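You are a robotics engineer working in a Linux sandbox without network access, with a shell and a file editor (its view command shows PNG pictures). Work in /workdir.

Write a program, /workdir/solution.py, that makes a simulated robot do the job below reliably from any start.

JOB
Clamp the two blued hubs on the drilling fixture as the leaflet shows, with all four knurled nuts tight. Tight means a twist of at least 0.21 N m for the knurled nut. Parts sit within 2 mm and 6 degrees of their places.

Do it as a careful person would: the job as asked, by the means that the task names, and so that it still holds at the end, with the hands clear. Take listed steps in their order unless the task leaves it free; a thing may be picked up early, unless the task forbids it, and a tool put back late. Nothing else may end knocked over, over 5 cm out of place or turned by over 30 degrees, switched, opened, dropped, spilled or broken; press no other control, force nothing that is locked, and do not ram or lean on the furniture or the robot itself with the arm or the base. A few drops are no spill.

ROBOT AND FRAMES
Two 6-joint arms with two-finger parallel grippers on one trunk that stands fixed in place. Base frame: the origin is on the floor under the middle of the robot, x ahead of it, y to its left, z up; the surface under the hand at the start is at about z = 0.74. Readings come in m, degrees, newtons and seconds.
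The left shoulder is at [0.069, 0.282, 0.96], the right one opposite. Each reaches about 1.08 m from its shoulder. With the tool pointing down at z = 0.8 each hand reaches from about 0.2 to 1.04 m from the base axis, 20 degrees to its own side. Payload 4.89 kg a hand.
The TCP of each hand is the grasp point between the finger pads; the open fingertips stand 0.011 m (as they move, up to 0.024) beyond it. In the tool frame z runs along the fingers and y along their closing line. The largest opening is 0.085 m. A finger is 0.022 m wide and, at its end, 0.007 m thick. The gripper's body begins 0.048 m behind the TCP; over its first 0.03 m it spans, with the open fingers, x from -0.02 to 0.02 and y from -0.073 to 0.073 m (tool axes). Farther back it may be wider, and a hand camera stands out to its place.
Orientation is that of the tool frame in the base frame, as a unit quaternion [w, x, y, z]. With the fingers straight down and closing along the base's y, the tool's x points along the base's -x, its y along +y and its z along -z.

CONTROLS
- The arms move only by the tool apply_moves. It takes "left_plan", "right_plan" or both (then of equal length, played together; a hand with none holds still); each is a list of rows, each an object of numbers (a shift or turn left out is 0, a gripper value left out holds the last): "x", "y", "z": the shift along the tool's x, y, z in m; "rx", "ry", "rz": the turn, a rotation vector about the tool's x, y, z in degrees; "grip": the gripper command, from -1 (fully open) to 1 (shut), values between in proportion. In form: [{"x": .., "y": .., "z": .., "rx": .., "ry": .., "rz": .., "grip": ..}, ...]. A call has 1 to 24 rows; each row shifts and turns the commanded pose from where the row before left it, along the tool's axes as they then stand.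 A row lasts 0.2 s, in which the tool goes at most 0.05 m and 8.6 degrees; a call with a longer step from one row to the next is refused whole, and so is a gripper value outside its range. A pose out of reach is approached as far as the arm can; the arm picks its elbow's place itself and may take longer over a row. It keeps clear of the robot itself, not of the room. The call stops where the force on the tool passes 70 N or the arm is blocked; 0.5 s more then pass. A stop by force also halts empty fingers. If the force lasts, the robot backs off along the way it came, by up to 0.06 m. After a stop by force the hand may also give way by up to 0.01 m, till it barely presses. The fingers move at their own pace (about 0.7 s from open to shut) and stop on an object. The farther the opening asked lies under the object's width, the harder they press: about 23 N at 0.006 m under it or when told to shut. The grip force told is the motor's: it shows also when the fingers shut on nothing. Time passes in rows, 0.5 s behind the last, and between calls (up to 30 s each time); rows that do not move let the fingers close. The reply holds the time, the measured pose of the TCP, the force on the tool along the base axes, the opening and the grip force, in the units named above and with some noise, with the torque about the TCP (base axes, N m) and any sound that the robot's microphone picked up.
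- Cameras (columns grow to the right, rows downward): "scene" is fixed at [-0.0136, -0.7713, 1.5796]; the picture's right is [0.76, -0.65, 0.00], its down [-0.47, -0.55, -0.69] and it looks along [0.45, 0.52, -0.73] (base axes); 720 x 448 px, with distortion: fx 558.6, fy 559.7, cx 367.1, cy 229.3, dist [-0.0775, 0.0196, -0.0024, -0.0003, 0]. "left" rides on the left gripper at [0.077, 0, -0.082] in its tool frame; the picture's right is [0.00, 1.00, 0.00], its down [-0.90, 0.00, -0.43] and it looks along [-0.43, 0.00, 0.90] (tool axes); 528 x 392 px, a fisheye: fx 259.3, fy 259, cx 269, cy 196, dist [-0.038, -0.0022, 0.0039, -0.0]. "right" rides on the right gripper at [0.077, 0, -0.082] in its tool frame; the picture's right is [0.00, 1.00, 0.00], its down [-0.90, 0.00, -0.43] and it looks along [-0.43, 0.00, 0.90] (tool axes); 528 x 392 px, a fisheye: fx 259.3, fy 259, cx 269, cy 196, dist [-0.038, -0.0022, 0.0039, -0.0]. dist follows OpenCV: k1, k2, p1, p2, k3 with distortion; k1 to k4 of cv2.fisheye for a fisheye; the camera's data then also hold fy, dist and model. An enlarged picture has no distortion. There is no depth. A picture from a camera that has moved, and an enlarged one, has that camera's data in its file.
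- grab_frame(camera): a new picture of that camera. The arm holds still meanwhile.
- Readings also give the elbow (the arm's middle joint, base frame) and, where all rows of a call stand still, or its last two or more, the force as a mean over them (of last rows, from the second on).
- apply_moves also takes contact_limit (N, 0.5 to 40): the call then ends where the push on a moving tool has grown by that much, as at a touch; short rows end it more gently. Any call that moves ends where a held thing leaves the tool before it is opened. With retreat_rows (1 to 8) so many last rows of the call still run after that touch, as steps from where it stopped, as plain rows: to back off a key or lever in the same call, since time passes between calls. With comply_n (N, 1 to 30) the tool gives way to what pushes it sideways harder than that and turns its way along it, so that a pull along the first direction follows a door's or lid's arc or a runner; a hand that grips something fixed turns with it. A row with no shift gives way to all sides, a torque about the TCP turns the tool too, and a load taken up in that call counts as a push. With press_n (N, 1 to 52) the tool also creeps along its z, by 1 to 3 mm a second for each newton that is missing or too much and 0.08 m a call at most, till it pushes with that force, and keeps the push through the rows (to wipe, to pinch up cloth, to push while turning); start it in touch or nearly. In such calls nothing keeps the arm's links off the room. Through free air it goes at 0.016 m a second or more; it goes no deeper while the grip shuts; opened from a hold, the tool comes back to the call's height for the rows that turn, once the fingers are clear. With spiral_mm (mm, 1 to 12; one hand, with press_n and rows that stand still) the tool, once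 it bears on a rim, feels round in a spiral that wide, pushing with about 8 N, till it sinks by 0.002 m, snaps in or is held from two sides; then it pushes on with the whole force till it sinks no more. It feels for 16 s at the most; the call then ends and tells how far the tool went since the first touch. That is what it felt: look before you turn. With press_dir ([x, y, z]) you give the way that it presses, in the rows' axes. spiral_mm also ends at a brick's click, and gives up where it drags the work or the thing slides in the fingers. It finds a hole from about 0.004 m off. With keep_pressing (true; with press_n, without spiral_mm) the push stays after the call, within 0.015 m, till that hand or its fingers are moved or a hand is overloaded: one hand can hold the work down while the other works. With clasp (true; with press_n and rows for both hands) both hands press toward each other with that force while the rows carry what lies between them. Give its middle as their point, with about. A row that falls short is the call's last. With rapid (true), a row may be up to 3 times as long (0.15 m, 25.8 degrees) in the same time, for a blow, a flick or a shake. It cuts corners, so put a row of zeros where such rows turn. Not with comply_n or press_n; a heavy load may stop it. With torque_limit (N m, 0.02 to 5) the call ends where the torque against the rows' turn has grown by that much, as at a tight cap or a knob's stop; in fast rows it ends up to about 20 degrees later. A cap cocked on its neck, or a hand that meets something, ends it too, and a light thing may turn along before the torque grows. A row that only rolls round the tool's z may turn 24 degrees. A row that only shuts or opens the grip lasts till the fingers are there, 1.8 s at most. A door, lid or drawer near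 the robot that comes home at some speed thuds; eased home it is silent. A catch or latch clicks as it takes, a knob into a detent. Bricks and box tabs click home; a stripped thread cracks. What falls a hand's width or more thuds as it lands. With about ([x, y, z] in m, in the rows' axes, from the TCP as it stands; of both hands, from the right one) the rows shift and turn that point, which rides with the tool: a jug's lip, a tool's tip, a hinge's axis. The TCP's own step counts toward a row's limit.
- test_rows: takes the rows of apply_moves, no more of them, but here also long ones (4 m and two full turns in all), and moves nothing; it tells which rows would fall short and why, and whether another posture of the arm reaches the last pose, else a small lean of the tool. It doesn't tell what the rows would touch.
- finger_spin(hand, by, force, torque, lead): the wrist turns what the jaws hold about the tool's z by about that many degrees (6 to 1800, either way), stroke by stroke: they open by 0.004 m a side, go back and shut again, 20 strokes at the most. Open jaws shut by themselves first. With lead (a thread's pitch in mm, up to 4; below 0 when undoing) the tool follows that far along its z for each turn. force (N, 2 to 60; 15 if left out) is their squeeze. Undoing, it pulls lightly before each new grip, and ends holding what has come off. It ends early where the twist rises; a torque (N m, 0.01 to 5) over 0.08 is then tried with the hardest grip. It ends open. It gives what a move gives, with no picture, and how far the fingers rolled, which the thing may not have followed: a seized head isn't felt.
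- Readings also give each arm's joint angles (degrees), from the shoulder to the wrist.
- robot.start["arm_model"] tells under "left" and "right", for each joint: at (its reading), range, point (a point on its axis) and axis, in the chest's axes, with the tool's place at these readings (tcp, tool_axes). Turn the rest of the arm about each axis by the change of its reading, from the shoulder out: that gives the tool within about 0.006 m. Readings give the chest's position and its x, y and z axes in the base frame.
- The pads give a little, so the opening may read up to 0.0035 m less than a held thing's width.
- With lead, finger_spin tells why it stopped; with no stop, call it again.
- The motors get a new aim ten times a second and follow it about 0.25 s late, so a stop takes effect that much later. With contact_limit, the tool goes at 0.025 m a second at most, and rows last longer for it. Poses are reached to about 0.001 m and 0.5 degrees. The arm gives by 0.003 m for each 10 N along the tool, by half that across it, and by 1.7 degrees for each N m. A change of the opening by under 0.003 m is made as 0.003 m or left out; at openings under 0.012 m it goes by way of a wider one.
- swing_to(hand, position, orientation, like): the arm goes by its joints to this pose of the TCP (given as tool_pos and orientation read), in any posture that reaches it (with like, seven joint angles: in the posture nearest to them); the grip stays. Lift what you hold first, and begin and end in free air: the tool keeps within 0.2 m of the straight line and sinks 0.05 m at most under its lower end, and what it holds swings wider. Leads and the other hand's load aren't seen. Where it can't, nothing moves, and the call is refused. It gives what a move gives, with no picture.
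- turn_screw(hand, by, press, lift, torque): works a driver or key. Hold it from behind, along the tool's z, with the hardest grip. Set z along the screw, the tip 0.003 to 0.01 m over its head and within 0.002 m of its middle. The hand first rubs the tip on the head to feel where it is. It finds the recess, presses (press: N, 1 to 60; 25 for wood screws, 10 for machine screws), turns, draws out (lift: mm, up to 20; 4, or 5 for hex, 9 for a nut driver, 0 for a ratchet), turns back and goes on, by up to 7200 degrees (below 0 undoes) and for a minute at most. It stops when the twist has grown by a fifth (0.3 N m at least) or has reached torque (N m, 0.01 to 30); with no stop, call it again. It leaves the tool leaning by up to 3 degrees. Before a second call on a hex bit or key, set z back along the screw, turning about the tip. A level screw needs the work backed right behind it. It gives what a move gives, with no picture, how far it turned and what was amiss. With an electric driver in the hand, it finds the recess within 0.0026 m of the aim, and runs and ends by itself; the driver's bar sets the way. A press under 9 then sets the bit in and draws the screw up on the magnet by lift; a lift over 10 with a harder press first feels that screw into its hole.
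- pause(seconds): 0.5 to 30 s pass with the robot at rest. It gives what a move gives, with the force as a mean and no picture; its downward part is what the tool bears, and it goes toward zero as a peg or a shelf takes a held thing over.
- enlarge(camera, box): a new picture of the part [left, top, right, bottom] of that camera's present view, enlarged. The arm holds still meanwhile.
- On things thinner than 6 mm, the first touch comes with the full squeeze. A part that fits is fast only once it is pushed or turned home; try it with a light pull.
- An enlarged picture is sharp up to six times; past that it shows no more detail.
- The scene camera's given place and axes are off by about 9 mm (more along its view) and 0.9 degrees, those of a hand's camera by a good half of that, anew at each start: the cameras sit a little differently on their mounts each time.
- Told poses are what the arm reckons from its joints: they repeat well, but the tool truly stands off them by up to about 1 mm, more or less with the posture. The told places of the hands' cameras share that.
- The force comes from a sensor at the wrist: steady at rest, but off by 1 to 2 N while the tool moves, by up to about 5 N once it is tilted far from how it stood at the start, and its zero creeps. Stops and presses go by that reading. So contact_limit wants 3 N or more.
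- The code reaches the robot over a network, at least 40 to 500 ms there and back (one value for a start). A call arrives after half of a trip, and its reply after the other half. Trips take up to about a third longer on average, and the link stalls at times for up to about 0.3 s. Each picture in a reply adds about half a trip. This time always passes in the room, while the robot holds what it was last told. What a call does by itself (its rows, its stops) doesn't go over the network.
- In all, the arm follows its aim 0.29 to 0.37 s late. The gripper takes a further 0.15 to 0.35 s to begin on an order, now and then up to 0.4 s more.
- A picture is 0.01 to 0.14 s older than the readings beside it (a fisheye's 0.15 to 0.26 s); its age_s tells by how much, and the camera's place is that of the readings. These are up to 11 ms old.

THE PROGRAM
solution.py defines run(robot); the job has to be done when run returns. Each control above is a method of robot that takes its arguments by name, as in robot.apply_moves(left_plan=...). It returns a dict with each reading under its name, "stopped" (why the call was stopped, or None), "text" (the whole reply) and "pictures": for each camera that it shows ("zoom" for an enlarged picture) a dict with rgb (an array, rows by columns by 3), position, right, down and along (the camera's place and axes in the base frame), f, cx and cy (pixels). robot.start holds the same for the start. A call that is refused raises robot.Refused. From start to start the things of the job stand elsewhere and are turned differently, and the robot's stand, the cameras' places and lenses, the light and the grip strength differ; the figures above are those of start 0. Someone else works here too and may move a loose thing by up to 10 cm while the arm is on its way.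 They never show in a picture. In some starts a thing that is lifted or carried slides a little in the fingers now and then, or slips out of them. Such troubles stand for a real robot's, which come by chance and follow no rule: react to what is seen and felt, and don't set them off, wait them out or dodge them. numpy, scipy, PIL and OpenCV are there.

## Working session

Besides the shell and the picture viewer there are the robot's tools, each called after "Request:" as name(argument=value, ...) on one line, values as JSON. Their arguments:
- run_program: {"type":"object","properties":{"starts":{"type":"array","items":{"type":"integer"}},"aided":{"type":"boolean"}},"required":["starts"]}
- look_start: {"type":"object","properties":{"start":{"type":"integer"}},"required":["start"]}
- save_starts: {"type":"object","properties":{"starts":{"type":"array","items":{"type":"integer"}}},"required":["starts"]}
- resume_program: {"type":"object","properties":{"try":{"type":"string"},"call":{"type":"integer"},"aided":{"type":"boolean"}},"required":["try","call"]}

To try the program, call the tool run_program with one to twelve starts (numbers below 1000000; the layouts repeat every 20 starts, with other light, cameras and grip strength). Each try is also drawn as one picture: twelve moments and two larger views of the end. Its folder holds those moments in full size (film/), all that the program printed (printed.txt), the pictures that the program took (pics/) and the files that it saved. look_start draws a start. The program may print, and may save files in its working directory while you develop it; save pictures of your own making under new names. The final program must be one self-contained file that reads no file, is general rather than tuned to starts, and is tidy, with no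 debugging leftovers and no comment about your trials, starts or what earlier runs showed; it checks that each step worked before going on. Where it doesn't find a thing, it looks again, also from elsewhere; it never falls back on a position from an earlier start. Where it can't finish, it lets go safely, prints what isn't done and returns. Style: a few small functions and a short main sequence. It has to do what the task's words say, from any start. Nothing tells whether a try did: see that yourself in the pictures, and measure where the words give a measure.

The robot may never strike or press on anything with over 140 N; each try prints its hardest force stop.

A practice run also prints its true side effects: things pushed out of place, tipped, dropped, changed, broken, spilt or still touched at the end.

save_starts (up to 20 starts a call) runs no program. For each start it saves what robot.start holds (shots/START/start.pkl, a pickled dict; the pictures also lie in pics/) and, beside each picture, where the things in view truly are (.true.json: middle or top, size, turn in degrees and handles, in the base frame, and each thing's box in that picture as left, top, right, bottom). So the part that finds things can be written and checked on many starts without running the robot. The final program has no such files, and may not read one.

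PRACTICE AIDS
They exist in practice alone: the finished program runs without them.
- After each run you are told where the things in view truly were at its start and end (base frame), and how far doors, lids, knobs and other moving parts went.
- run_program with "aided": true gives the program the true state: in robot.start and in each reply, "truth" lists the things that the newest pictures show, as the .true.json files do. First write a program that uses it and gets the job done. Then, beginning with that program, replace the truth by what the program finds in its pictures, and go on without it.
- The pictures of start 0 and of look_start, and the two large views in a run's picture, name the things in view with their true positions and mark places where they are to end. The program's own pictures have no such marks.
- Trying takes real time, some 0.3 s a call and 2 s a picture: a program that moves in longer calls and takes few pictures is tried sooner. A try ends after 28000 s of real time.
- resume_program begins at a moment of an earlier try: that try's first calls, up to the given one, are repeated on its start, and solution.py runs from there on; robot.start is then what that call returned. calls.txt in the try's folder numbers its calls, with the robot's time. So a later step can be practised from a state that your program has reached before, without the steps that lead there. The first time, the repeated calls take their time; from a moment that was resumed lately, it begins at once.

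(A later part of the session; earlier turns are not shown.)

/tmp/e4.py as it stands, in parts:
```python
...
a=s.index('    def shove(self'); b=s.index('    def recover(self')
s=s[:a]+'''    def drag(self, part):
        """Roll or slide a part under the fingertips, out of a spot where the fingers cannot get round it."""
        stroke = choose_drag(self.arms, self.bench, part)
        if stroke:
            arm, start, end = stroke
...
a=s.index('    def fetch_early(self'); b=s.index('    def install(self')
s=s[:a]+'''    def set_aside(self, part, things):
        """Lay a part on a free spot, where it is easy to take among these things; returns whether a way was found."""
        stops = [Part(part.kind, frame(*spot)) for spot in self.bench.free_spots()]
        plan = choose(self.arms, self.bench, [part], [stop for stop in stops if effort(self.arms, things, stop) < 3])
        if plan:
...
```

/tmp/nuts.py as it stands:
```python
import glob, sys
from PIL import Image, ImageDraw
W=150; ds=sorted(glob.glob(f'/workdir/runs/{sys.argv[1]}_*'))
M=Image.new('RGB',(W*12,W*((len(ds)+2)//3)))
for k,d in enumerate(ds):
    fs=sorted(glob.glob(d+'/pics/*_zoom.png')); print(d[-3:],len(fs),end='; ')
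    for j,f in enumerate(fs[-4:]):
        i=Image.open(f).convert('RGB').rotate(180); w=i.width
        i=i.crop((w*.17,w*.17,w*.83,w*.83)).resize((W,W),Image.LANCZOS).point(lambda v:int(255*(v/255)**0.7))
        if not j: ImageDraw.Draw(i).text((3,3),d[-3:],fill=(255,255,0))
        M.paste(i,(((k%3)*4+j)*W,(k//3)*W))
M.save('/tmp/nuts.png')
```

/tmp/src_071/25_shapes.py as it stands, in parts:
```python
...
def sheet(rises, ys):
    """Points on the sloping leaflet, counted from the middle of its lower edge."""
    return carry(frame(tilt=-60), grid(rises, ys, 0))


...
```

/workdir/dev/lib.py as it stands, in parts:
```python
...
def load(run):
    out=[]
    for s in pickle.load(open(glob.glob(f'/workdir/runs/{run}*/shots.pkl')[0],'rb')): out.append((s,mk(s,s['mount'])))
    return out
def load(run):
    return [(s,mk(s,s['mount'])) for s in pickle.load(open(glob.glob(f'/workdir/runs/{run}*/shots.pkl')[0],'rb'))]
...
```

Request:
run_program(starts=[407,400,404,408,410,411,412,415,417,401,414,419])

```text
start 407: the program ran to its end; ended at 1299 s after 706 calls; force stops 0; side effects: none; picture: runs/071_start407/film.png
truly, at the start (base frame, m): nest ring middle [0.304, 0.095, 0.756], turned 110.0 degrees; blued hub middle [0.597, -0.178, 0.776], turned -5.0 degrees; nest ring middle [0.381, 0.443, 0.756], turned 161.0 degrees; blued hub middle [0.475, -0.392, 0.776], turned -36.0 degrees; heel post middle [0.708, 0.235, 0.765], turned 15.0 degrees; strap clamp middle [0.564, -0.288, 0.746], turned -72.0 degrees; thick washer middle [0.475, 0.287, 0.768], turned -91.0 degrees; heel post middle [0.645, 0.236, 0.765], turned -35.0 degrees; strap clamp middle [0.451, -0.259, 0.746], turned 82.0 degrees; thick washer middle [0.475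, 0.237, 0.768], turned -91.0 degrees; heel post middle [0.315, 0.172, 0.765], turned -65.0 degrees; strap clamp middle [0.356, -0.432, 0.746], turned -6.0 degrees; thick washer middle [0.474, 0.187, 0.768], turned -91.0 degrees; heel post middle [0.632, -0.011, 0.765], turned 150.0 degrees; strap clamp middle [0.344, -0.288, 0.746], turned -28.0 degrees; thick washer middle [0.473, 0.137, 0.768], turned -91.0 degrees
truly, at the end (base frame, m): nest ring middle [0.445, 0.015, 0.769], turned 140.0 degrees; blued hub middle [0.445, -0.115, 0.795], turned 11.0 degrees; nest ring middle [0.445, -0.115, 0.769], turned 85.0 degrees; blued hub middle [0.445, 0.015, 0.795], turned 9.0 degrees; heel post middle [0.532, -0.115, 0.779], turned -16.0 degrees; strap clamp middle [0.505, -0.115, 0.802], turned -92.0 degrees; thick washer middle [0.387, -0.114, 0.81], turned -168.0 degrees; heel post middle [0.358, 0.015, 0.779], turned -65.0 degrees; strap clamp middle [0.385, -0.115, 0.802], turned 88.0 degrees; thick washer middle [0.503, 0.015, 0.81], turned -97.0 degrees; heel post middle [0.358, -0.115, 0.779], turned -96.0 degrees; thick washer middle [0.503, -0.116, 0.81], turned -171.0 degrees; heel post middle [0.532, 0.015, 0.779], turned 150.0 degrees; strap clamp middle [0.385, 0.015, 0.802], turned 89.0 degrees; thick washer middle [0.387, 0.016, 0.81], turned -82.0 degrees; knurled nut middle [0.387, -0.115, 0.821], turned 17.0 degrees
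Both hubs are clamped.
Twist on the nuts in N m: 0.472, 0.500, 0.472, 0.508

start 400: the program ran to its end; ended at 1430 s after 738 calls; force stops 0; side effects: none; picture: runs/071_start400/film.png
truly, at the start (base frame, m): nest ring middle [0.317, 0.082, 0.756], turned -56.0 degrees; blued hub middle [0.406, -0.437, 0.776], turned -52.0 degrees; nest ring middle [0.345, 0.214, 0.756], turned -92.0 degrees; blued hub middle [0.575, -0.505, 0.776], turned -22.0 degrees; heel post middle [0.566, -0.058, 0.765], turned 69.0 degrees; strap clamp middle [0.293, -0.249, 0.746], turned -87.0 degrees; thick washer middle [0.48, 0.228, 0.768], turned -82.0 degrees; heel post middle [0.32, -0.116, 0.765], turned -83.0 degrees; strap clamp middle [0.58, -0.267, 0.746], turned -173.0 degrees; thick washer middle [0.487, 0.179, 0.768], turned -82.0 degrees; heel post middle [0.455, 0.025, 0.765], turned -13.0 degrees; strap clamp middle [0.446, -0.352, 0.746], turned -97.0 degrees; thick washer middle [0.494, 0.129, 0.768], turned -82.0 degrees; heel post middle [0.59, 0.025, 0.765], turned -20.0 degrees; strap clamp middle [0.47, -0.606, 0.746], turned 155.0 degrees; thick washer middle [0.501, 0.08, 0.768], turned -82.0 degrees
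truly, at the end (base frame, m): nest ring middle [0.445, -0.085, 0.769], turned -71.0 degrees; blued hub middle [0.445, -0.085, 0.795], turned 9.0 degrees; nest ring middle [0.444, -0.215, 0.769], turned -136.0 degrees; blued hub middle [0.444, -0.214, 0.795], turned 23.0 degrees; heel post middle [0.532, -0.085, 0.779], turned 85.0 degrees; strap clamp middle [0.385, -0.085, 0.802], turned 89.0 degrees; thick washer middle [0.503, -0.085, 0.81], turned -98.0 degrees; heel post middle [0.358, -0.085, 0.779], turned -69.0 degrees; strap clamp middle [0.385, -0.215, 0.802], turned 90.0 degrees; thick washer middle [0.387, -0.084, 0.81], turned -120.0 degrees; heel post middle [0.358, -0.215, 0.779], turned -14.0 degrees; strap clamp middle [0.505, -0.085, 0.802], turned -90.0 degrees; thick washer middle [0.503, -0.215, 0.81], turned -142.0 degrees; heel post middle [0.532, -0.215, 0.779], turned -36.0 degrees; strap clamp middle [0.504, -0.215, 0.802], turned -91.0 degrees; thick washer middle [0.387, -0.215, 0.81], turned -113.0 degrees
Both hubs are clamped.
Twist on the nuts in N m: 0.270, 0.300, 0.295, 0.307

start 404: the program ran to its end; ended at 1400 s after 712 calls; force stops 0; side effects: none; picture: runs/071_start404/film.png
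truly, at the start (base frame, m): nest ring middle [0.301, 0.29, 0.756], turned -58.0 degrees; blued hub middle [0.329, -0.088, 0.776], turned 152.0 degrees; nest ring middle [0.467, 0.362, 0.756], turned -133.0 degrees; blued hub middle [0.453, -0.316, 0.776], turned 178.0 degrees; heel post middle [0.466, 0.272, 0.765], turned 11.0 degrees; strap clamp middle [0.593, -0.368, 0.746], turned -140.0 degrees; thick washer middle [0.542, 0.275, 0.768], turned -90.0 degrees; heel post middle [0.337, 0.012, 0.749], turned -77.0 degrees; strap clamp middle [0.565, -0.478, 0.746], turned 134.0 degrees; thick washer middle [0.542, 0.225, 0.768], turned -90.0 degrees; heel post middle [0.333, 0.101, 0.765], turned -42.0 degrees; strap clamp middle [0.648, -0.04, 0.746], turned -13.0 degrees; thick washer middle [0.542, 0.175, 0.768], turned -90.0 degrees; heel post middle [0.67, 0.203, 0.765], turned 164.0 degrees; strap clamp middle [0.341, -0.515, 0.746], turned -172.0 degrees; thick washer middle [0.542, 0.125, 0.768], turned -90.0 degrees
truly, at the end (base frame, m): nest ring middle [0.495, -0.166, 0.769], turned -88.0 degrees; blued hub middle [0.495, -0.035, 0.795], turned 167.0 degrees; nest ring middle [0.495, -0.035, 0.769], turned -176.0 degrees; blued hub middle [0.495, -0.166, 0.795], turned -167.0 degrees; heel post middle [0.408, -0.035, 0.779], turned -20.0 degrees; strap clamp middle [0.555, -0.165, 0.802], turned -91.0 degrees; thick washer middle [0.552, -0.035, 0.81], turned -146.0 degrees; heel post middle [0.582, -0.165, 0.779], turned -64.0 degrees; strap clamp middle [0.435, -0.165, 0.802], turned 88.0 degrees; thick washer middle [0.553, -0.165, 0.81], turned -168.0 degrees; heel post middle [0.408, -0.165, 0.779], turned -43.0 degrees; strap clamp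 middle [0.555, -0.035, 0.802], turned -91.0 degrees; thick washer middle [0.437, -0.035, 0.81], turned -81.0 degrees; heel post middle [0.582, -0.035, 0.779], turned 149.0 degrees; strap clamp middle [0.435, -0.035, 0.802], turned 89.0 degrees; thick washer middle [0.437, -0.164, 0.81], turned -122.0 degrees
Both hubs are clamped.
Twist on the nuts in N m: 0.370, 0.350, 0.402, 0.378

start 408: the program ran to its end; ended at 1851 s after 952 calls; force stops 0; side effects: none; picture: runs/071_start408/film.png
truly, at the start (base frame, m): nest ring middle [0.676, 0.07, 0.756], turned 75.0 degrees; blued hub middle [0.831, -0.27, 0.776], turned -172.0 degrees; nest ring middle [0.686, 0.174, 0.756], turned -32.0 degrees; blued hub middle [0.637, -0.49, 0.776], turned -164.0 degrees; heel post middle [0.823, 0.416, 0.765], turned 78.0 degrees; strap clamp middle [0.924, -0.355, 0.746], turned 116.0 degrees; thick washer middle [0.803, 0.275, 0.768], turned -80.0 degrees; heel post middle [0.766, 0.342, 0.765], turned -162.0 degrees; strap clamp middle [0.818, -0.435, 0.746], turned 176.0 degrees; thick washer middle [0.812, 0.226, 0.768], turned -80.0 degrees; heel post middle [0.987, 0.124, 0.765], turned -8.0 degrees; strap clamp middle [0.796, -0.52, 0.746], turned 99.0 degrees; thick washer middle [0.821, 0.177, 0.768], turned -80.0 degrees; heel post middle [0.699, 0.345, 0.765], turned -135.0 degrees; strap clamp middle [0.648, -0.384, 0.746], turned -149.0 degrees; thick washer middle [0.829, 0.127, 0.768], turned -80.0 degrees
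truly, at the end (base frame, m): nest ring middle [0.795, -0.035, 0.769], turned 16.0 degrees; blued hub middle [0.795, -0.166, 0.795], turned -156.0 degrees; nest ring middle [0.795, -0.166, 0.769], turned -46.0 degrees; blued hub middle [0.796, -0.035, 0.795], turned -120.0 degrees; heel post middle [0.882, -0.035, 0.779], turned 60.0 degrees; strap clamp middle [0.855, -0.036, 0.802], turned -91.0 degrees; thick washer middle [0.737, -0.034, 0.81], turned -126.0 degrees; heel post middle [0.708, -0.165, 0.779], turned -163.0 degrees; strap clamp middle [0.735, -0.165, 0.802], turned 88.0 degrees; thick washer middle [0.854, -0.165, 0.81], turned -62.0 degrees; heel post middle [0.882, -0.165, 0.779], turned -24.0 degrees; strap clamp middle [0.735, -0.035, 0.802], turned 89.0 degrees; thick washer middle [0.737, -0.165, 0.81], turned -63.0 degrees; heel post middle [0.708, -0.035, 0.779], turned -166.0 degrees; strap clamp middle [0.855, -0.165, 0.802], turned -91.0 degrees; thick washer middle [0.853, -0.035, 0.81], turned -105.0 degrees
Both hubs are clamped.
Twist on the nuts in N m: 0.488, 0.425, 0.473, 0.440

start 410: the program ran to its end; ended at 1292 s after 749 calls; force stops 0; side effects: none; picture: runs/071_start410/film.png
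truly, at the start (base frame, m): nest ring middle [0.286, 0.133, 0.756], turned 146.0 degrees; blued hub middle [0.382, -0.237, 0.776], turned 99.0 degrees; nest ring middle [0.357, 0.316, 0.756], turned 27.0 degrees; blued hub middle [0.501, -0.375, 0.776], turned 115.0 degrees; heel post middle [0.331, 0.236, 0.765], turned -152.0 degrees; strap clamp middle [0.291, -0.413, 0.746], turned -11.0 degrees; thick washer middle [0.492, 0.325, 0.768], turned -90.0 degrees; heel post middle [0.26, 0.203, 0.765], turned 30.0 degrees; strap clamp middle [0.488, -0.234, 0.746], turned -117.0 degrees; thick washer middle [0.492, 0.275, 0.768], turned -90.0 degrees; heel post middle [0.449, 0.179, 0.765], turned -172.0 degrees; strap clamp middle [0.628, -0.235, 0.746], turned 171.0 degrees; thick washer middle [0.492, 0.225, 0.768], turned -90.0 degrees; heel post middle [0.28, -0.063, 0.765], turned -115.0 degrees; strap clamp middle [0.425, -0.555, 0.746], turned -168.0 degrees; thick washer middle [0.492, 0.175, 0.768], turned -90.0 degrees
truly, at the end (base frame, m): nest ring middle [0.445, 0.015, 0.769], turned 115.0 degrees; blued hub middle [0.445, 0.015, 0.795], turned 129.0 degrees; nest ring middle [0.445, -0.115, 0.769], turned 41.0 degrees; blued hub middle [0.445, -0.116, 0.795], turned 160.0 degrees; heel post middle [0.358, -0.115, 0.779], turned -154.0 degrees; thick washer middle [0.503, 0.014, 0.81], turned -116.0 degrees; heel post middle [0.532, -0.115, 0.779], turned -90.0 degrees; strap clamp middle [0.505, -0.115, 0.802], turned -89.0 degrees; thick washer middle [0.503, -0.115, 0.81], turned -112.0 degrees; heel post middle [0.532, 0.015, 0.779], turned 159.0 degrees; strap clamp middle [0.385, -0.115, 0.802], turned 88.0 degrees; thick washer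 middle [0.387, -0.115, 0.81], turned -127.0 degrees; strap clamp middle [0.505, 0.015, 0.802], turned -92.0 degrees; thick washer middle [0.387, 0.015, 0.81], turned -103.0 degrees; knurled nut middle [0.503, 0.015, 0.821], turned -8.0 degrees; knurled nut middle [0.503, -0.115, 0.821], turned -164.0 degrees
Both hubs are clamped.
Twist on the nuts in N m: 0.467, 0.495, 0.455, 0.462

start 411: the program ran to its end; ended at 1391 s after 821 calls; force stops 0; side effects: none; picture: runs/071_start411/film.png
truly, at the start (base frame, m): nest ring middle [0.575, 0.447, 0.756], turned -29.0 degrees; blued hub middle [0.837, -0.327, 0.776], turned 4.0 degrees; nest ring middle [0.88, 0.329, 0.756], turned -71.0 degrees; blued hub middle [0.663, -0.234, 0.776], turned -8.0 degrees; heel post middle [0.8, 0.447, 0.765], turned 29.0 degrees; strap clamp middle [0.525, -0.175, 0.746], turned 120.0 degrees; thick washer middle [0.742, 0.375, 0.768], turned -90.0 degrees; heel post middle [0.677, 0.198, 0.765], turned 99.0 degrees; strap clamp middle [0.641, -0.41, 0.746], turned 43.0 degrees; thick washer middle [0.742, 0.325, 0.768], turned -90.0 degrees; heel post middle [0.705, 0.145, 0.765], turned -162.0 degrees; strap clamp middle [0.568, -0.269, 0.746], turned 62.0 degrees; thick washer middle [0.742, 0.275, 0.768], turned -90.0 degrees; heel post middle [0.572, 0.005, 0.765], turned 19.0 degrees; strap clamp middle [0.804, -0.176, 0.746], turned -175.0 degrees; thick washer middle [0.742, 0.225, 0.768], turned -90.0 degrees
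truly, at the end (base frame, m): nest ring middle [0.695, -0.065, 0.769], turned -36.0 degrees; blued hub middle [0.696, 0.065, 0.795], turned 44.0 degrees; nest ring middle [0.695, 0.065, 0.769], turned -86.0 degrees; blued hub middle [0.695, -0.065, 0.795], turned 7.0 degrees; heel post middle [0.782, -0.065, 0.779], turned -2.0 degrees; strap clamp middle [0.635, 0.065, 0.802], turned 90.0 degrees; thick washer middle [0.753, 0.064, 0.81], turned -83.0 degrees; heel post middle [0.608, -0.065, 0.779], turned 83.0 degrees; strap clamp middle [0.635, -0.065, 0.802], turned 88.0 degrees; thick washer middle [0.753, -0.066, 0.81], turned -62.0 degrees; heel post middle [0.782, 0.065, 0.779], turned -133.0 degrees; strap clamp middle [0.755, -0.065, 0.802], turned -91.0 degrees; thick washer middle [0.637, 0.065, 0.81], turned -173.0 degrees; heel post middle [0.608, 0.065, 0.779], turned 19.0 degrees; strap clamp middle [0.755, 0.065, 0.802], turned -91.0 degrees; thick washer middle [0.637, -0.064, 0.81], turned -71.0 degrees
Both hubs are clamped.
Twist on the nuts in N m: 0.498, 0.528, 0.487, 0.523

start 412: the program ran to its end; ended at 1220 s after 701 calls; force stops 0; side effects: none; picture: runs/071_start412/film.png
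truly, at the start (base frame, m): nest ring middle [0.316, -0.019, 0.756], turned 108.0 degrees; blued hub middle [0.451, -0.11, 0.776], turned 94.0 degrees; nest ring middle [0.464, 0.532, 0.756], turned 82.0 degrees; blued hub middle [0.74, -0.252, 0.776], turned 109.0 degrees; heel post middle [0.415, 0.28, 0.765], turned 49.0 degrees; strap clamp middle [0.566, -0.156, 0.746], turned -64.0 degrees; thick washer middle [0.55, 0.392, 0.768], turned -92.0 degrees; heel post middle [0.423, 0.236, 0.765], turned 142.0 degrees; strap clamp middle [0.454, -0.205, 0.746], turned 164.0 degrees; thick washer middle [0.548, 0.342, 0.768], turned -92.0 degrees; heel post middle [0.386, 0.502, 0.765], turned 69.0 degrees; strap clamp middle [0.63, -0.341, 0.746], turned -159.0 degrees; thick washer middle [0.546, 0.292, 0.768], turned -92.0 degrees; heel post middle [0.364, 0.358, 0.765], turned 18.0 degrees; strap clamp middle [0.348, -0.21, 0.746], turned -112.0 degrees; thick washer middle [0.544, 0.242, 0.768], turned -92.0 degrees
truly, at the end (base frame, m): nest ring middle [0.495, -0.015, 0.769], turned 117.0 degrees; blued hub middle [0.495, -0.015, 0.795], turned 94.0 degrees; nest ring middle [0.495, 0.115, 0.769], turned 37.0 degrees; blued hub middle [0.495, 0.115, 0.795], turned 153.0 degrees; heel post middle [0.582, 0.115, 0.779], turned 19.0 degrees; strap clamp middle [0.555, 0.115, 0.802], turned -90.0 degrees; thick washer middle [0.436, 0.115, 0.81], turned -147.0 degrees; heel post middle [0.408, 0.115, 0.779], turned 111.0 degrees; strap clamp middle [0.435, -0.015, 0.802], turned 90.0 degrees; thick washer middle [0.437, -0.015, 0.81], turned -165.0 degrees; heel post middle [0.408, -0.015, 0.779], turned 39.0 degrees; strap clamp middle [0.555, -0.015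, 0.802], turned -91.0 degrees; thick washer middle [0.553, -0.016, 0.81], turned -103.0 degrees; heel post middle [0.582, -0.015, 0.779], turned 17.0 degrees; thick washer middle [0.553, 0.115, 0.81], turned -38.0 degrees; knurled nut middle [0.437, -0.015, 0.821], turned -21.0 degrees
Both hubs are clamped.
Twist on the nuts in N m: 0.365, 0.330, 0.325, 0.312

start 415: the program ran to its end; ended at 1461 s after 798 calls; force stops 0; side effects: none; picture: runs/071_start415/film.png
truly, at the start (base frame, m): nest ring middle [0.433, -0.086, 0.756], turned 83.0 degrees; blued hub middle [0.437, -0.208, 0.776], turned 35.0 degrees; nest ring middle [0.443, 0.033, 0.756], turned 101.0 degrees; blued hub middle [0.541, -0.418, 0.776], turned 78.0 degrees; heel post middle [0.759, 0.271, 0.765], turned 11.0 degrees; strap clamp middle [0.559, -0.574, 0.746], turned 24.0 degrees; thick washer middle [0.647, 0.244, 0.768], turned -85.0 degrees; heel post middle [0.544, 0.388, 0.765], turned 136.0 degrees; strap clamp middle [0.725, -0.227, 0.746], turned -23.0 degrees; thick washer middle [0.651, 0.195, 0.768], turned -85.0 degrees; heel post middle [0.475, 0.284, 0.765], turned -143.0 degrees; strap clamp middle [0.685, -0.344, 0.746], turned -173.0 degrees; thick washer middle [0.656, 0.145, 0.768], turned -85.0 degrees; heel post middle [0.772, 0.074, 0.765], turned -86.0 degrees; strap clamp middle [0.641, -0.533, 0.746], turned 91.0 degrees; thick washer middle [0.66, 0.095, 0.768], turned -85.0 degrees
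truly, at the end (base frame, m): nest ring middle [0.595, -0.035, 0.769], turned 97.0 degrees; blued hub middle [0.595, -0.165, 0.795], turned 35.0 degrees; nest ring middle [0.595, -0.165, 0.769], turned 85.0 degrees; blued hub middle [0.595, -0.036, 0.795], turned 124.0 degrees; heel post middle [0.682, -0.035, 0.779], turned -19.0 degrees; strap clamp middle [0.536, -0.035, 0.802], turned 90.0 degrees; thick washer middle [0.653, -0.035, 0.81], turned -99.0 degrees; heel post middle [0.508, -0.035, 0.779], turned 91.0 degrees; strap clamp middle [0.655, -0.165, 0.802], turned -91.0 degrees; thick washer middle [0.537, -0.164, 0.81], turned -123.0 degrees; heel post middle [0.682, -0.165, 0.779], turned -173.0 degrees; strap clamp middle [0.535, -0.165, 0.802], turned 88.0 degrees; thick washer middle [0.537, -0.035, 0.81], turned -98.0 degrees; heel post middle [0.508, -0.165, 0.779], turned -103.0 degrees; strap clamp middle [0.655, -0.035, 0.802], turned -90.0 degrees; thick washer middle [0.653, -0.166, 0.81], turned -81.0 degrees
Both hubs are clamped.
Twist on the nuts in N m: 0.537, 0.470, 0.432, 0.427

start 417: the program ran to its end; ended at 1254 s after 703 calls; force stops 0; side effects: none; picture: runs/071_start417/film.png
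truly, at the start (base frame, m): nest ring middle [0.378, 0.214, 0.756], turned 153.0 degrees; blued hub middle [0.644, -0.454, 0.776], turned -80.0 degrees; nest ring middle [0.43, 0.384, 0.756], turned -69.0 degrees; blued hub middle [0.355, -0.554, 0.776], turned 81.0 degrees; heel post middle [0.559, 0.28, 0.765], turned -51.0 degrees; strap clamp middle [0.342, -0.231, 0.746], turned -7.0 degrees; thick washer middle [0.561, 0.216, 0.768], turned -84.0 degrees; heel post middle [0.387, 0.282, 0.765], turned 74.0 degrees; strap clamp middle [0.609, -0.291, 0.746], turned -104.0 degrees; thick washer middle [0.567, 0.166, 0.768], turned -84.0 degrees; heel post middle [0.328, -0.036, 0.765], turned 135.0 degrees; strap clamp middle [0.511, -0.287, 0.746], turned -170.0 degrees; thick washer middle [0.572, 0.116, 0.768], turned -84.0 degrees; heel post middle [0.632, -0.216, 0.765], turned -139.0 degrees; strap clamp middle [0.509, -0.461, 0.746], turned -41.0 degrees; thick washer middle [0.578, 0.067, 0.768], turned -84.0 degrees
truly, at the end (base frame, m): nest ring middle [0.495, -0.036, 0.769], turned 138.0 degrees; blued hub middle [0.495, -0.166, 0.795], turned -50.0 degrees; nest ring middle [0.495, -0.165, 0.769], turned -127.0 degrees; blued hub middle [0.495, -0.036, 0.795], turned 141.0 degrees; heel post middle [0.582, -0.035, 0.779], turned -81.0 degrees; strap clamp middle [0.435, -0.035, 0.802], turned 89.0 degrees; thick washer middle [0.553, -0.035, 0.81], turned -98.0 degrees; heel post middle [0.408, -0.165, 0.779], turned 29.0 degrees; strap clamp middle [0.555, -0.165, 0.802], turned -90.0 degrees; thick washer middle [0.437, -0.035, 0.81], turned -103.0 degrees; heel post middle [0.408, -0.035, 0.779], turned 120.0 degrees; strap clamp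 middle [0.435, -0.165, 0.802], turned 88.0 degrees; thick washer middle [0.553, -0.165, 0.81], turned -90.0 degrees; heel post middle [0.582, -0.165, 0.779], turned -124.0 degrees; strap clamp middle [0.555, -0.035, 0.802], turned -90.0 degrees; thick washer middle [0.437, -0.164, 0.81], turned -78.0 degrees
Both hubs are clamped.
Twist on the nuts in N m: 0.410, 0.585, 0.542, 0.505

start 401: the program ran to its end; ended at 1255 s after 703 calls; force stops 0; side effects: none; picture: runs/071_start401/film.png
truly, at the start (base frame, m): nest ring middle [0.372, -0.028, 0.756], turned -104.0 degrees; blued hub middle [0.381, -0.459, 0.776], turned -37.0 degrees; nest ring middle [0.796, 0.15, 0.756], turned -42.0 degrees; blued hub middle [0.446, -0.313, 0.776], turned 63.0 degrees; heel post middle [0.419, 0.28, 0.765], turned -70.0 degrees; strap clamp middle [0.698, -0.227, 0.746], turned 171.0 degrees; thick washer middle [0.507, 0.257, 0.768], turned -82.0 degrees; heel post middle [0.471, 0.323, 0.765], turned 25.0 degrees; strap clamp middle [0.581, -0.329, 0.746], turned -17.0 degrees; thick washer middle [0.514, 0.207, 0.768], turned -82.0 degrees; heel post middle [0.549, 0.383, 0.765], turned 173.0 degrees; strap clamp middle [0.576, -0.562, 0.746], turned 15.0 degrees; thick washer middle [0.521, 0.158, 0.768], turned -82.0 degrees; heel post middle [0.683, -0.087, 0.765], turned 85.0 degrees; strap clamp middle [0.677, -0.407, 0.746], turned -87.0 degrees; thick washer middle [0.527, 0.108, 0.768], turned -82.0 degrees
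truly, at the end (base frame, m): nest ring middle [0.545, -0.215, 0.769], turned -103.0 degrees; blued hub middle [0.545, -0.084, 0.795], turned -7.0 degrees; nest ring middle [0.545, -0.084, 0.769], turned -60.0 degrees; blued hub middle [0.545, -0.215, 0.795], turned 78.0 degrees; heel post middle [0.632, -0.215, 0.779], turned -131.0 degrees; strap clamp middle [0.605, -0.085, 0.802], turned -92.0 degrees; thick washer middle [0.487, -0.084, 0.81], turned -167.0 degrees; heel post middle [0.458, -0.214, 0.779], turned -6.0 degrees; strap clamp middle [0.485, -0.215, 0.802], turned 89.0 degrees; thick washer middle [0.603, -0.214, 0.81], turned -52.0 degrees; heel post middle [0.458, -0.084, 0.779], turned 127.0 degrees; strap clamp middle [0.485, -0.085, 0.802], turned 89.0 degrees; thick washer middle [0.487, -0.214, 0.81], turned -95.0 degrees; heel post middle [0.632, -0.085, 0.779], turned 85.0 degrees; strap clamp middle [0.605, -0.214, 0.802], turned -92.0 degrees; thick washer middle [0.603, -0.084, 0.81], turned -147.0 degrees
Both hubs are clamped.
Twist on the nuts in N m: 0.390, 0.380, 0.370, 0.398

start 414: the program ran to its end; ended at 1292 s after 701 calls; force stops 0; side effects: none; picture: runs/071_start414/film.png
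truly, at the start (base frame, m): nest ring middle [0.465, 0.301, 0.756], turned 106.0 degrees; blued hub middle [0.736, -0.437, 0.776], turned 79.0 degrees; nest ring middle [0.434, 0.147, 0.756], turned -132.0 degrees; blued hub middle [0.649, -0.558, 0.776], turned -94.0 degrees; heel post middle [0.594, 0.007, 0.765], turned -160.0 degrees; strap clamp middle [0.639, -0.474, 0.746], turned 99.0 degrees; thick washer middle [0.647, 0.201, 0.768], turned -84.0 degrees; heel post middle [0.702, 0.287, 0.765], turned -47.0 degrees; strap clamp middle [0.485, -0.336, 0.746], turned 7.0 degrees; thick washer middle [0.652, 0.151, 0.768], turned -84.0 degrees; heel post middle [0.563, 0.082, 0.765], turned -9.0 degrees; strap clamp middle [0.45, -0.447, 0.746], turned -24.0 degrees; thick washer middle [0.657, 0.101, 0.768], turned -84.0 degrees; heel post middle [0.404, -0.096, 0.765], turned -144.0 degrees; strap clamp middle [0.607, -0.328, 0.746], turned 128.0 degrees; thick washer middle [0.663, 0.052, 0.768], turned -84.0 degrees
truly, at the end (base frame, m): nest ring middle [0.545, -0.215, 0.769], turned 60.0 degrees; blued hub middle [0.545, -0.216, 0.795], turned 110.0 degrees; nest ring middle [0.545, -0.085, 0.769], turned -148.0 degrees; blued hub middle [0.545, -0.086, 0.795], turned -47.0 degrees; heel post middle [0.632, -0.085, 0.779], turned 124.0 degrees; strap clamp middle [0.485, -0.085, 0.802], turned 90.0 degrees; thick washer middle [0.487, -0.085, 0.81], turned -90.0 degrees; heel post middle [0.458, -0.215, 0.779], turned -78.0 degrees; strap clamp middle [0.605, -0.215, 0.802], turned -90.0 degrees; thick washer middle [0.486, -0.215, 0.81], turned -126.0 degrees; heel post middle [0.632, -0.215, 0.779], turned -39.0 degrees; strap clamp middle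 [0.605, -0.085, 0.802], turned -91.0 degrees; thick washer middle [0.603, -0.215, 0.81], turned -113.0 degrees; heel post middle [0.458, -0.085, 0.779], turned -129.0 degrees; strap clamp middle [0.485, -0.215, 0.802], turned 89.0 degrees; thick washer middle [0.603, -0.086, 0.81], turned -127.0 degrees
Both hubs are clamped.
Twist on the nuts in N m: 0.430, 0.420, 0.407, 0.390

start 419: the program ran to its end; ended at 1219 s after 713 calls; force stops 0; side effects: none; picture: runs/071_start419/film.png
truly, at the start (base frame, m): nest ring middle [0.323, 0.05, 0.756], turned -47.0 degrees; blued hub middle [0.367, -0.283, 0.776], turned -44.0 degrees; nest ring middle [0.355, 0.386, 0.756], turned 143.0 degrees; blued hub middle [0.641, -0.415, 0.776], turned -66.0 degrees; heel post middle [0.665, 0.331, 0.765], turned -97.0 degrees; strap clamp middle [0.396, -0.179, 0.746], turned 23.0 degrees; thick washer middle [0.564, 0.394, 0.768], turned -88.0 degrees; heel post middle [0.624, 0.103, 0.765], turned -28.0 degrees; strap clamp middle [0.571, -0.219, 0.746], turned -145.0 degrees; thick washer middle [0.565, 0.344, 0.768], turned -88.0 degrees; heel post middle [0.48, 0.304, 0.765], turned -73.0 degrees; strap clamp middle [0.486, -0.168, 0.746], turned -48.0 degrees; thick washer middle [0.567, 0.294, 0.768], turned -88.0 degrees; heel post middle [0.426, 0.388, 0.765], turned 163.0 degrees; strap clamp middle [0.49, -0.304, 0.746], turned -57.0 degrees; thick washer middle [0.569, 0.244, 0.768], turned -88.0 degrees
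truly, at the end (base frame, m): nest ring middle [0.495, 0.115, 0.769], turned -27.0 degrees; blued hub middle [0.495, 0.114, 0.795], turned -14.0 degrees; nest ring middle [0.495, -0.015, 0.769], turned 115.0 degrees; blued hub middle [0.495, -0.016, 0.795], turned -20.0 degrees; heel post middle [0.408, 0.115, 0.779], turned -128.0 degrees; strap clamp middle [0.435, 0.115, 0.802], turned 88.0 degrees; thick washer middle [0.553, 0.115, 0.81], turned -105.0 degrees; heel post middle [0.582, 0.115, 0.779], turned -43.0 degrees; strap clamp middle [0.435, -0.015, 0.802], turned 89.0 degrees; thick washer middle [0.438, -0.015, 0.81], turned -106.0 degrees; heel post middle [0.408, -0.015, 0.779], turned -104.0 degrees; strap clamp middle [0.555, 0.115, 0.802], turned -90.0 degrees; thick washer middle [0.553, -0.015, 0.81], turned -98.0 degrees; heel post middle [0.582, -0.015, 0.779], turned 118.0 degrees; strap clamp middle [0.555, -0.015, 0.802], turned -90.0 degrees; thick washer middle [0.437, 0.115, 0.81], turned -149.0 degrees
Both hubs are clamped.
Twist on the nuts in N m: 0.375, 0.315, 0.295, 0.383
```

```bash
cd /workdir && cmp solution.py /tmp/final_071.py && python3 /tmp/nuts.py 071; echo; python3 - <<'E'
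import glob, json
for d in sorted(glob.glob('runs/071_*')):
    J=[json.load(open(f)) for f in sorted(glob.glob(d+'/pics/*_zoom.json'))]
    s=''
    for k,j in enumerate(J[26:],26):
        h=j['position'][2]-0.74
        if abs(h-0.38)<0.004: s+=f' A{k}'
        elif abs(h-0.28)<0.003 and j['f']<800: s+=f' c{k}'
    print(d[-3:],len(J),s)
E
```

```text
400 116; 401 110; 404 110; 407 110; 408 157; 410 122; 411 146; 412 110; 414 110; 415 133; 417 110; 419 113; 
400 116  A107
401 110 
404 110 
407 110 
408 157  A44 A114 c115 c116 c117 A120 c121 c122 c123 A125 c126 c127 c128 c133 c134 c135 A136 c137 c138 c139 c150 c151 c152
410 122  c48 c49 c50 A51 c52 c53 c54 A77
411 146  A32 c33 c34 c35 c40 c41 c42 A43 c44 c45 c46 c50 c51 c52 A53 c54 c55 c56 A67 c68 c69 c70 A101
412 110 
414 110 
415 133  A28 c29 c30 c31 A42 c43 c44 c45 c65 c66 c67 A85 c86 c87 c88
417 110 
419 113  A68
```

View /tmp/nuts.png

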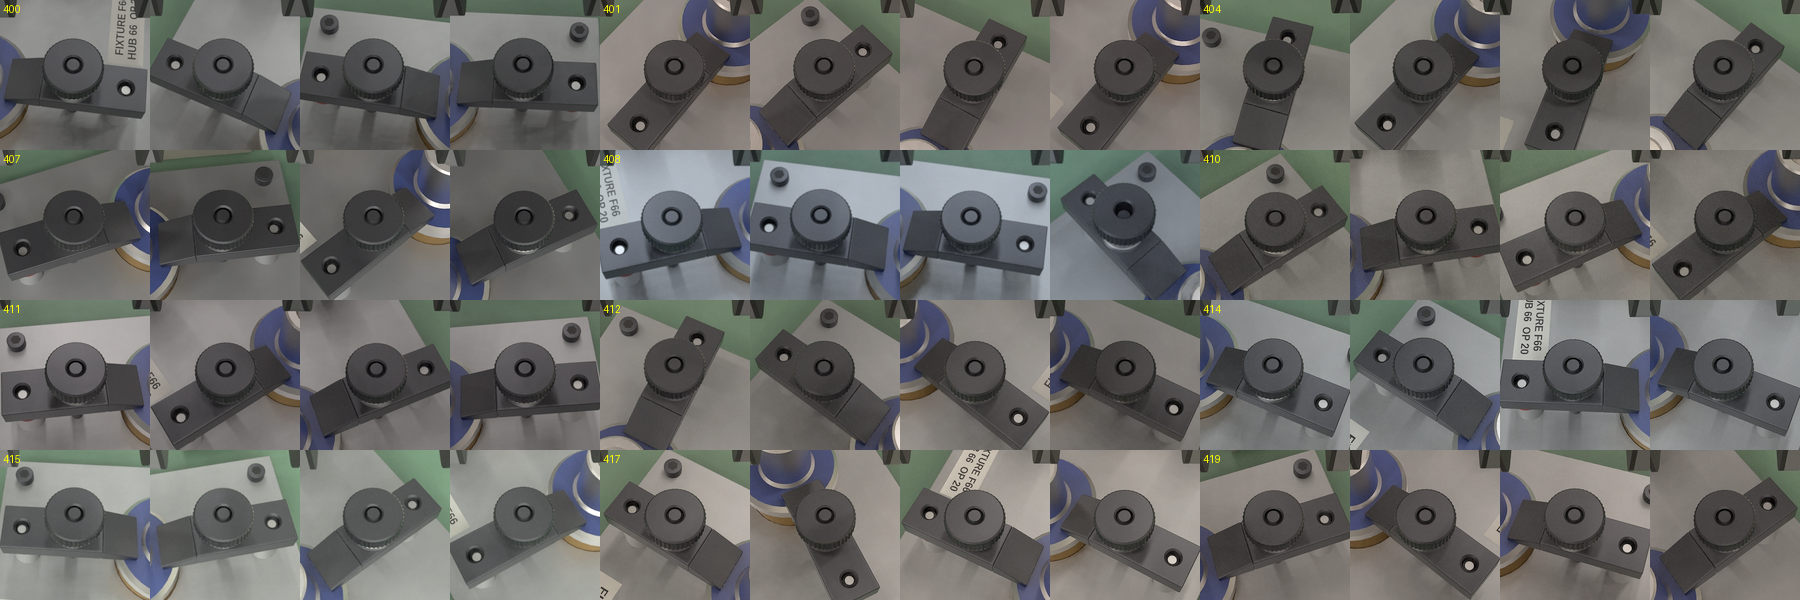

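```bash
cd /workdir && cat > /tmp/sheet.py <<'E'
import glob, sys
from PIL import Image, ImageDraw
run,W,n=sys.argv[1],int(sys.argv[2]),int(sys.argv[3])
fs=sorted(glob.glob(f'/workdir/runs/{run}/pics/*_zoom.png'))
idx=[k for a in sys.argv[4:] for k in (range(int(a.split('-')[0]),int(a.split('-')[1])+1) if '-' in a else [int(a)])]
M=Image.new('RGB',(W*n,W*((len(idx)+n-1)//n)))
for k,j in enumerate(idx):
    i=Image.open(fs[j]).convert('RGB').rotate(180).resize((W,W),Image.LANCZOS).point(lambda v:int(255*(v/255)**0.8))
    ImageDraw.Draw(i).text((3,3),f"{j}",fill=(255,255,0))
    M.paste(i,((k%n)*W,(k//n)*W))
M.save('/tmp/sheet.png')
E
python3 /tmp/sheet.py 071_start408 220 9 112-156; awk '$4=="enlarge"{n++; if(n>=141) printf "%s:%s(%ss) ", n-1, $1, $2}' runs/071_start408/calls.txt
```

```text
140:595(1339.4s) 141:604(1356.7s) 142:608(1367.0s) 143:610(1369.4s) 144:619(1387.7s) 145:623(1393.6s) 146:625(1395.9s) 147:630(1406.0s) 148:635(1413.6s) 149:641(1423.7s) 150:643(1428.0s) 151:645(1432.2s) 152:702(1499.3s) 153:759(1568.3s) 154:816(1637.6s) 155:873(1705.0s) 156:949(1843.2s) 
```

View /tmp/sheet.png

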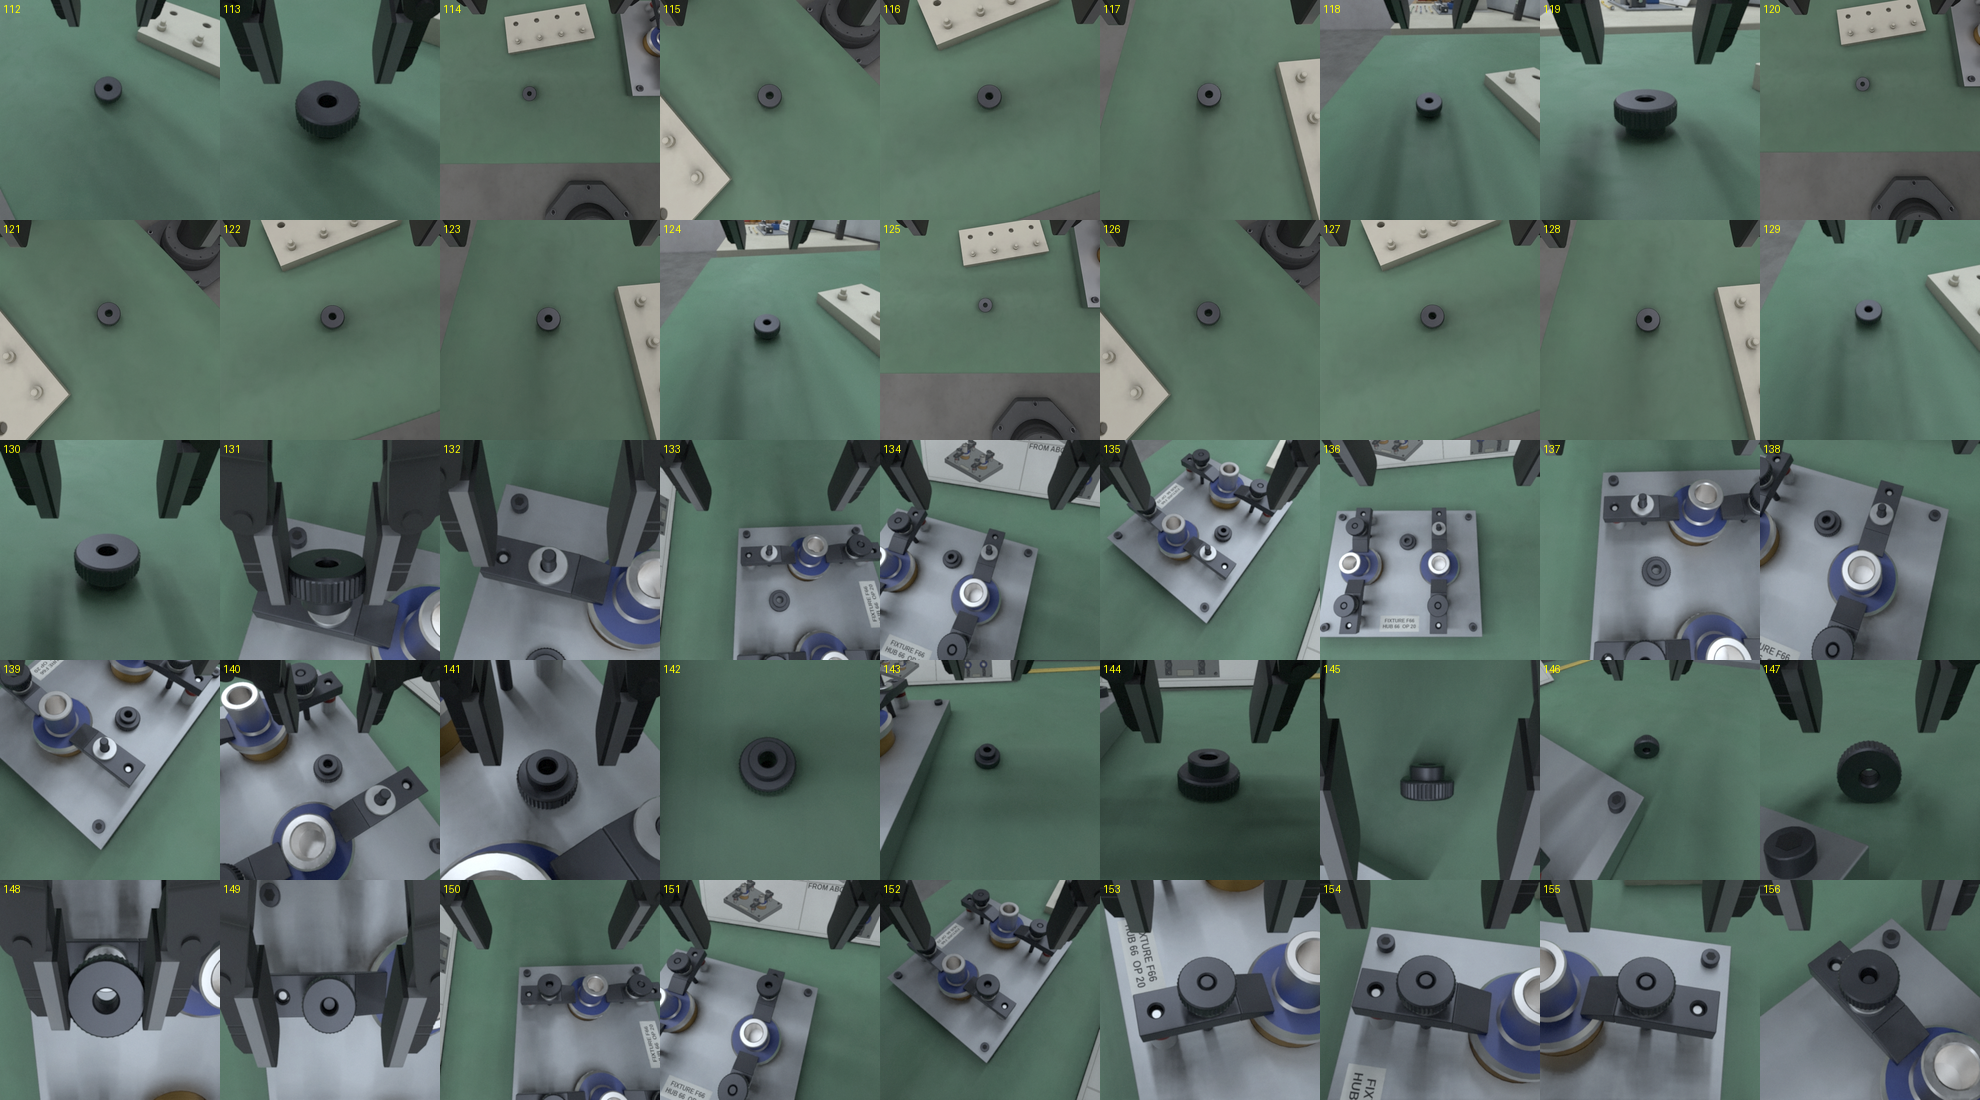

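```bash
cd /workdir && ls runs/071_start408/pics | grep zoom.png | sort -n | tail -6 | tr '\n' ' '; for f in /tmp/sheet.py /tmp/nuts.py; do sed -i "s#_zoom.png'))#_zoom.png'),key=lambda f:int(f.split('/')[-1].split('_')[0]))#" $f; done; python3 /tmp/sheet.py 071_start408 360 5 152-156; cp /tmp/sheet.png /tmp/s408.png
python3 - <<'E'
import glob
from PIL import Image, ImageDraw
def fs(r): return sorted(glob.glob(f'/workdir/runs/071_start{r}/pics/*_zoom.png'),key=lambda f:int(f.split('/')[-1].split('_')[0]))
rows=[[(400,k) for k in range(104,110)]+[(419,k) for k in range(66,71)],
      [(408,k) for k in (42,43,44,45,46)]+[(408,k) for k in (106,107,108,109,110,111)],
      [(410,k) for k in (45,46,47,48,51,55,56,75,76,77,78)],
      [(411,k) for k in (30,31,32,33,38,39,40,43,48,49,50)],
      [(411,k) for k in (53,57,59,60,65,66,67,68,99,100,101)],
      [(415,k) for k in (26,27,28,29,40,41,42,43,63,64,65)],
      [(415,k) for k in (66,68,69,83,84,85,86,89,90)]]
W=165; M=Image.new('RGB',(W*11,W*len(rows)))
for y,row in enumerate(rows):
    for x,(r,k) in enumerate(row):
        i=Image.open(fs(r)[k]).convert('RGB').rotate(180).resize((W,W),Image.LANCZOS).point(lambda v:int(255*(v/255)**0.8))
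        ImageDraw.Draw(i).text((3,3),f"{r}:{k}",fill=(255,255,0)); M.paste(i,(x*W,y*W))
M.save('/tmp/troubles.png')
E
```

```text
701_zoom.png 759_zoom.png 817_zoom.png 874_zoom.png 932_zoom.png 1010_zoom.png 
```

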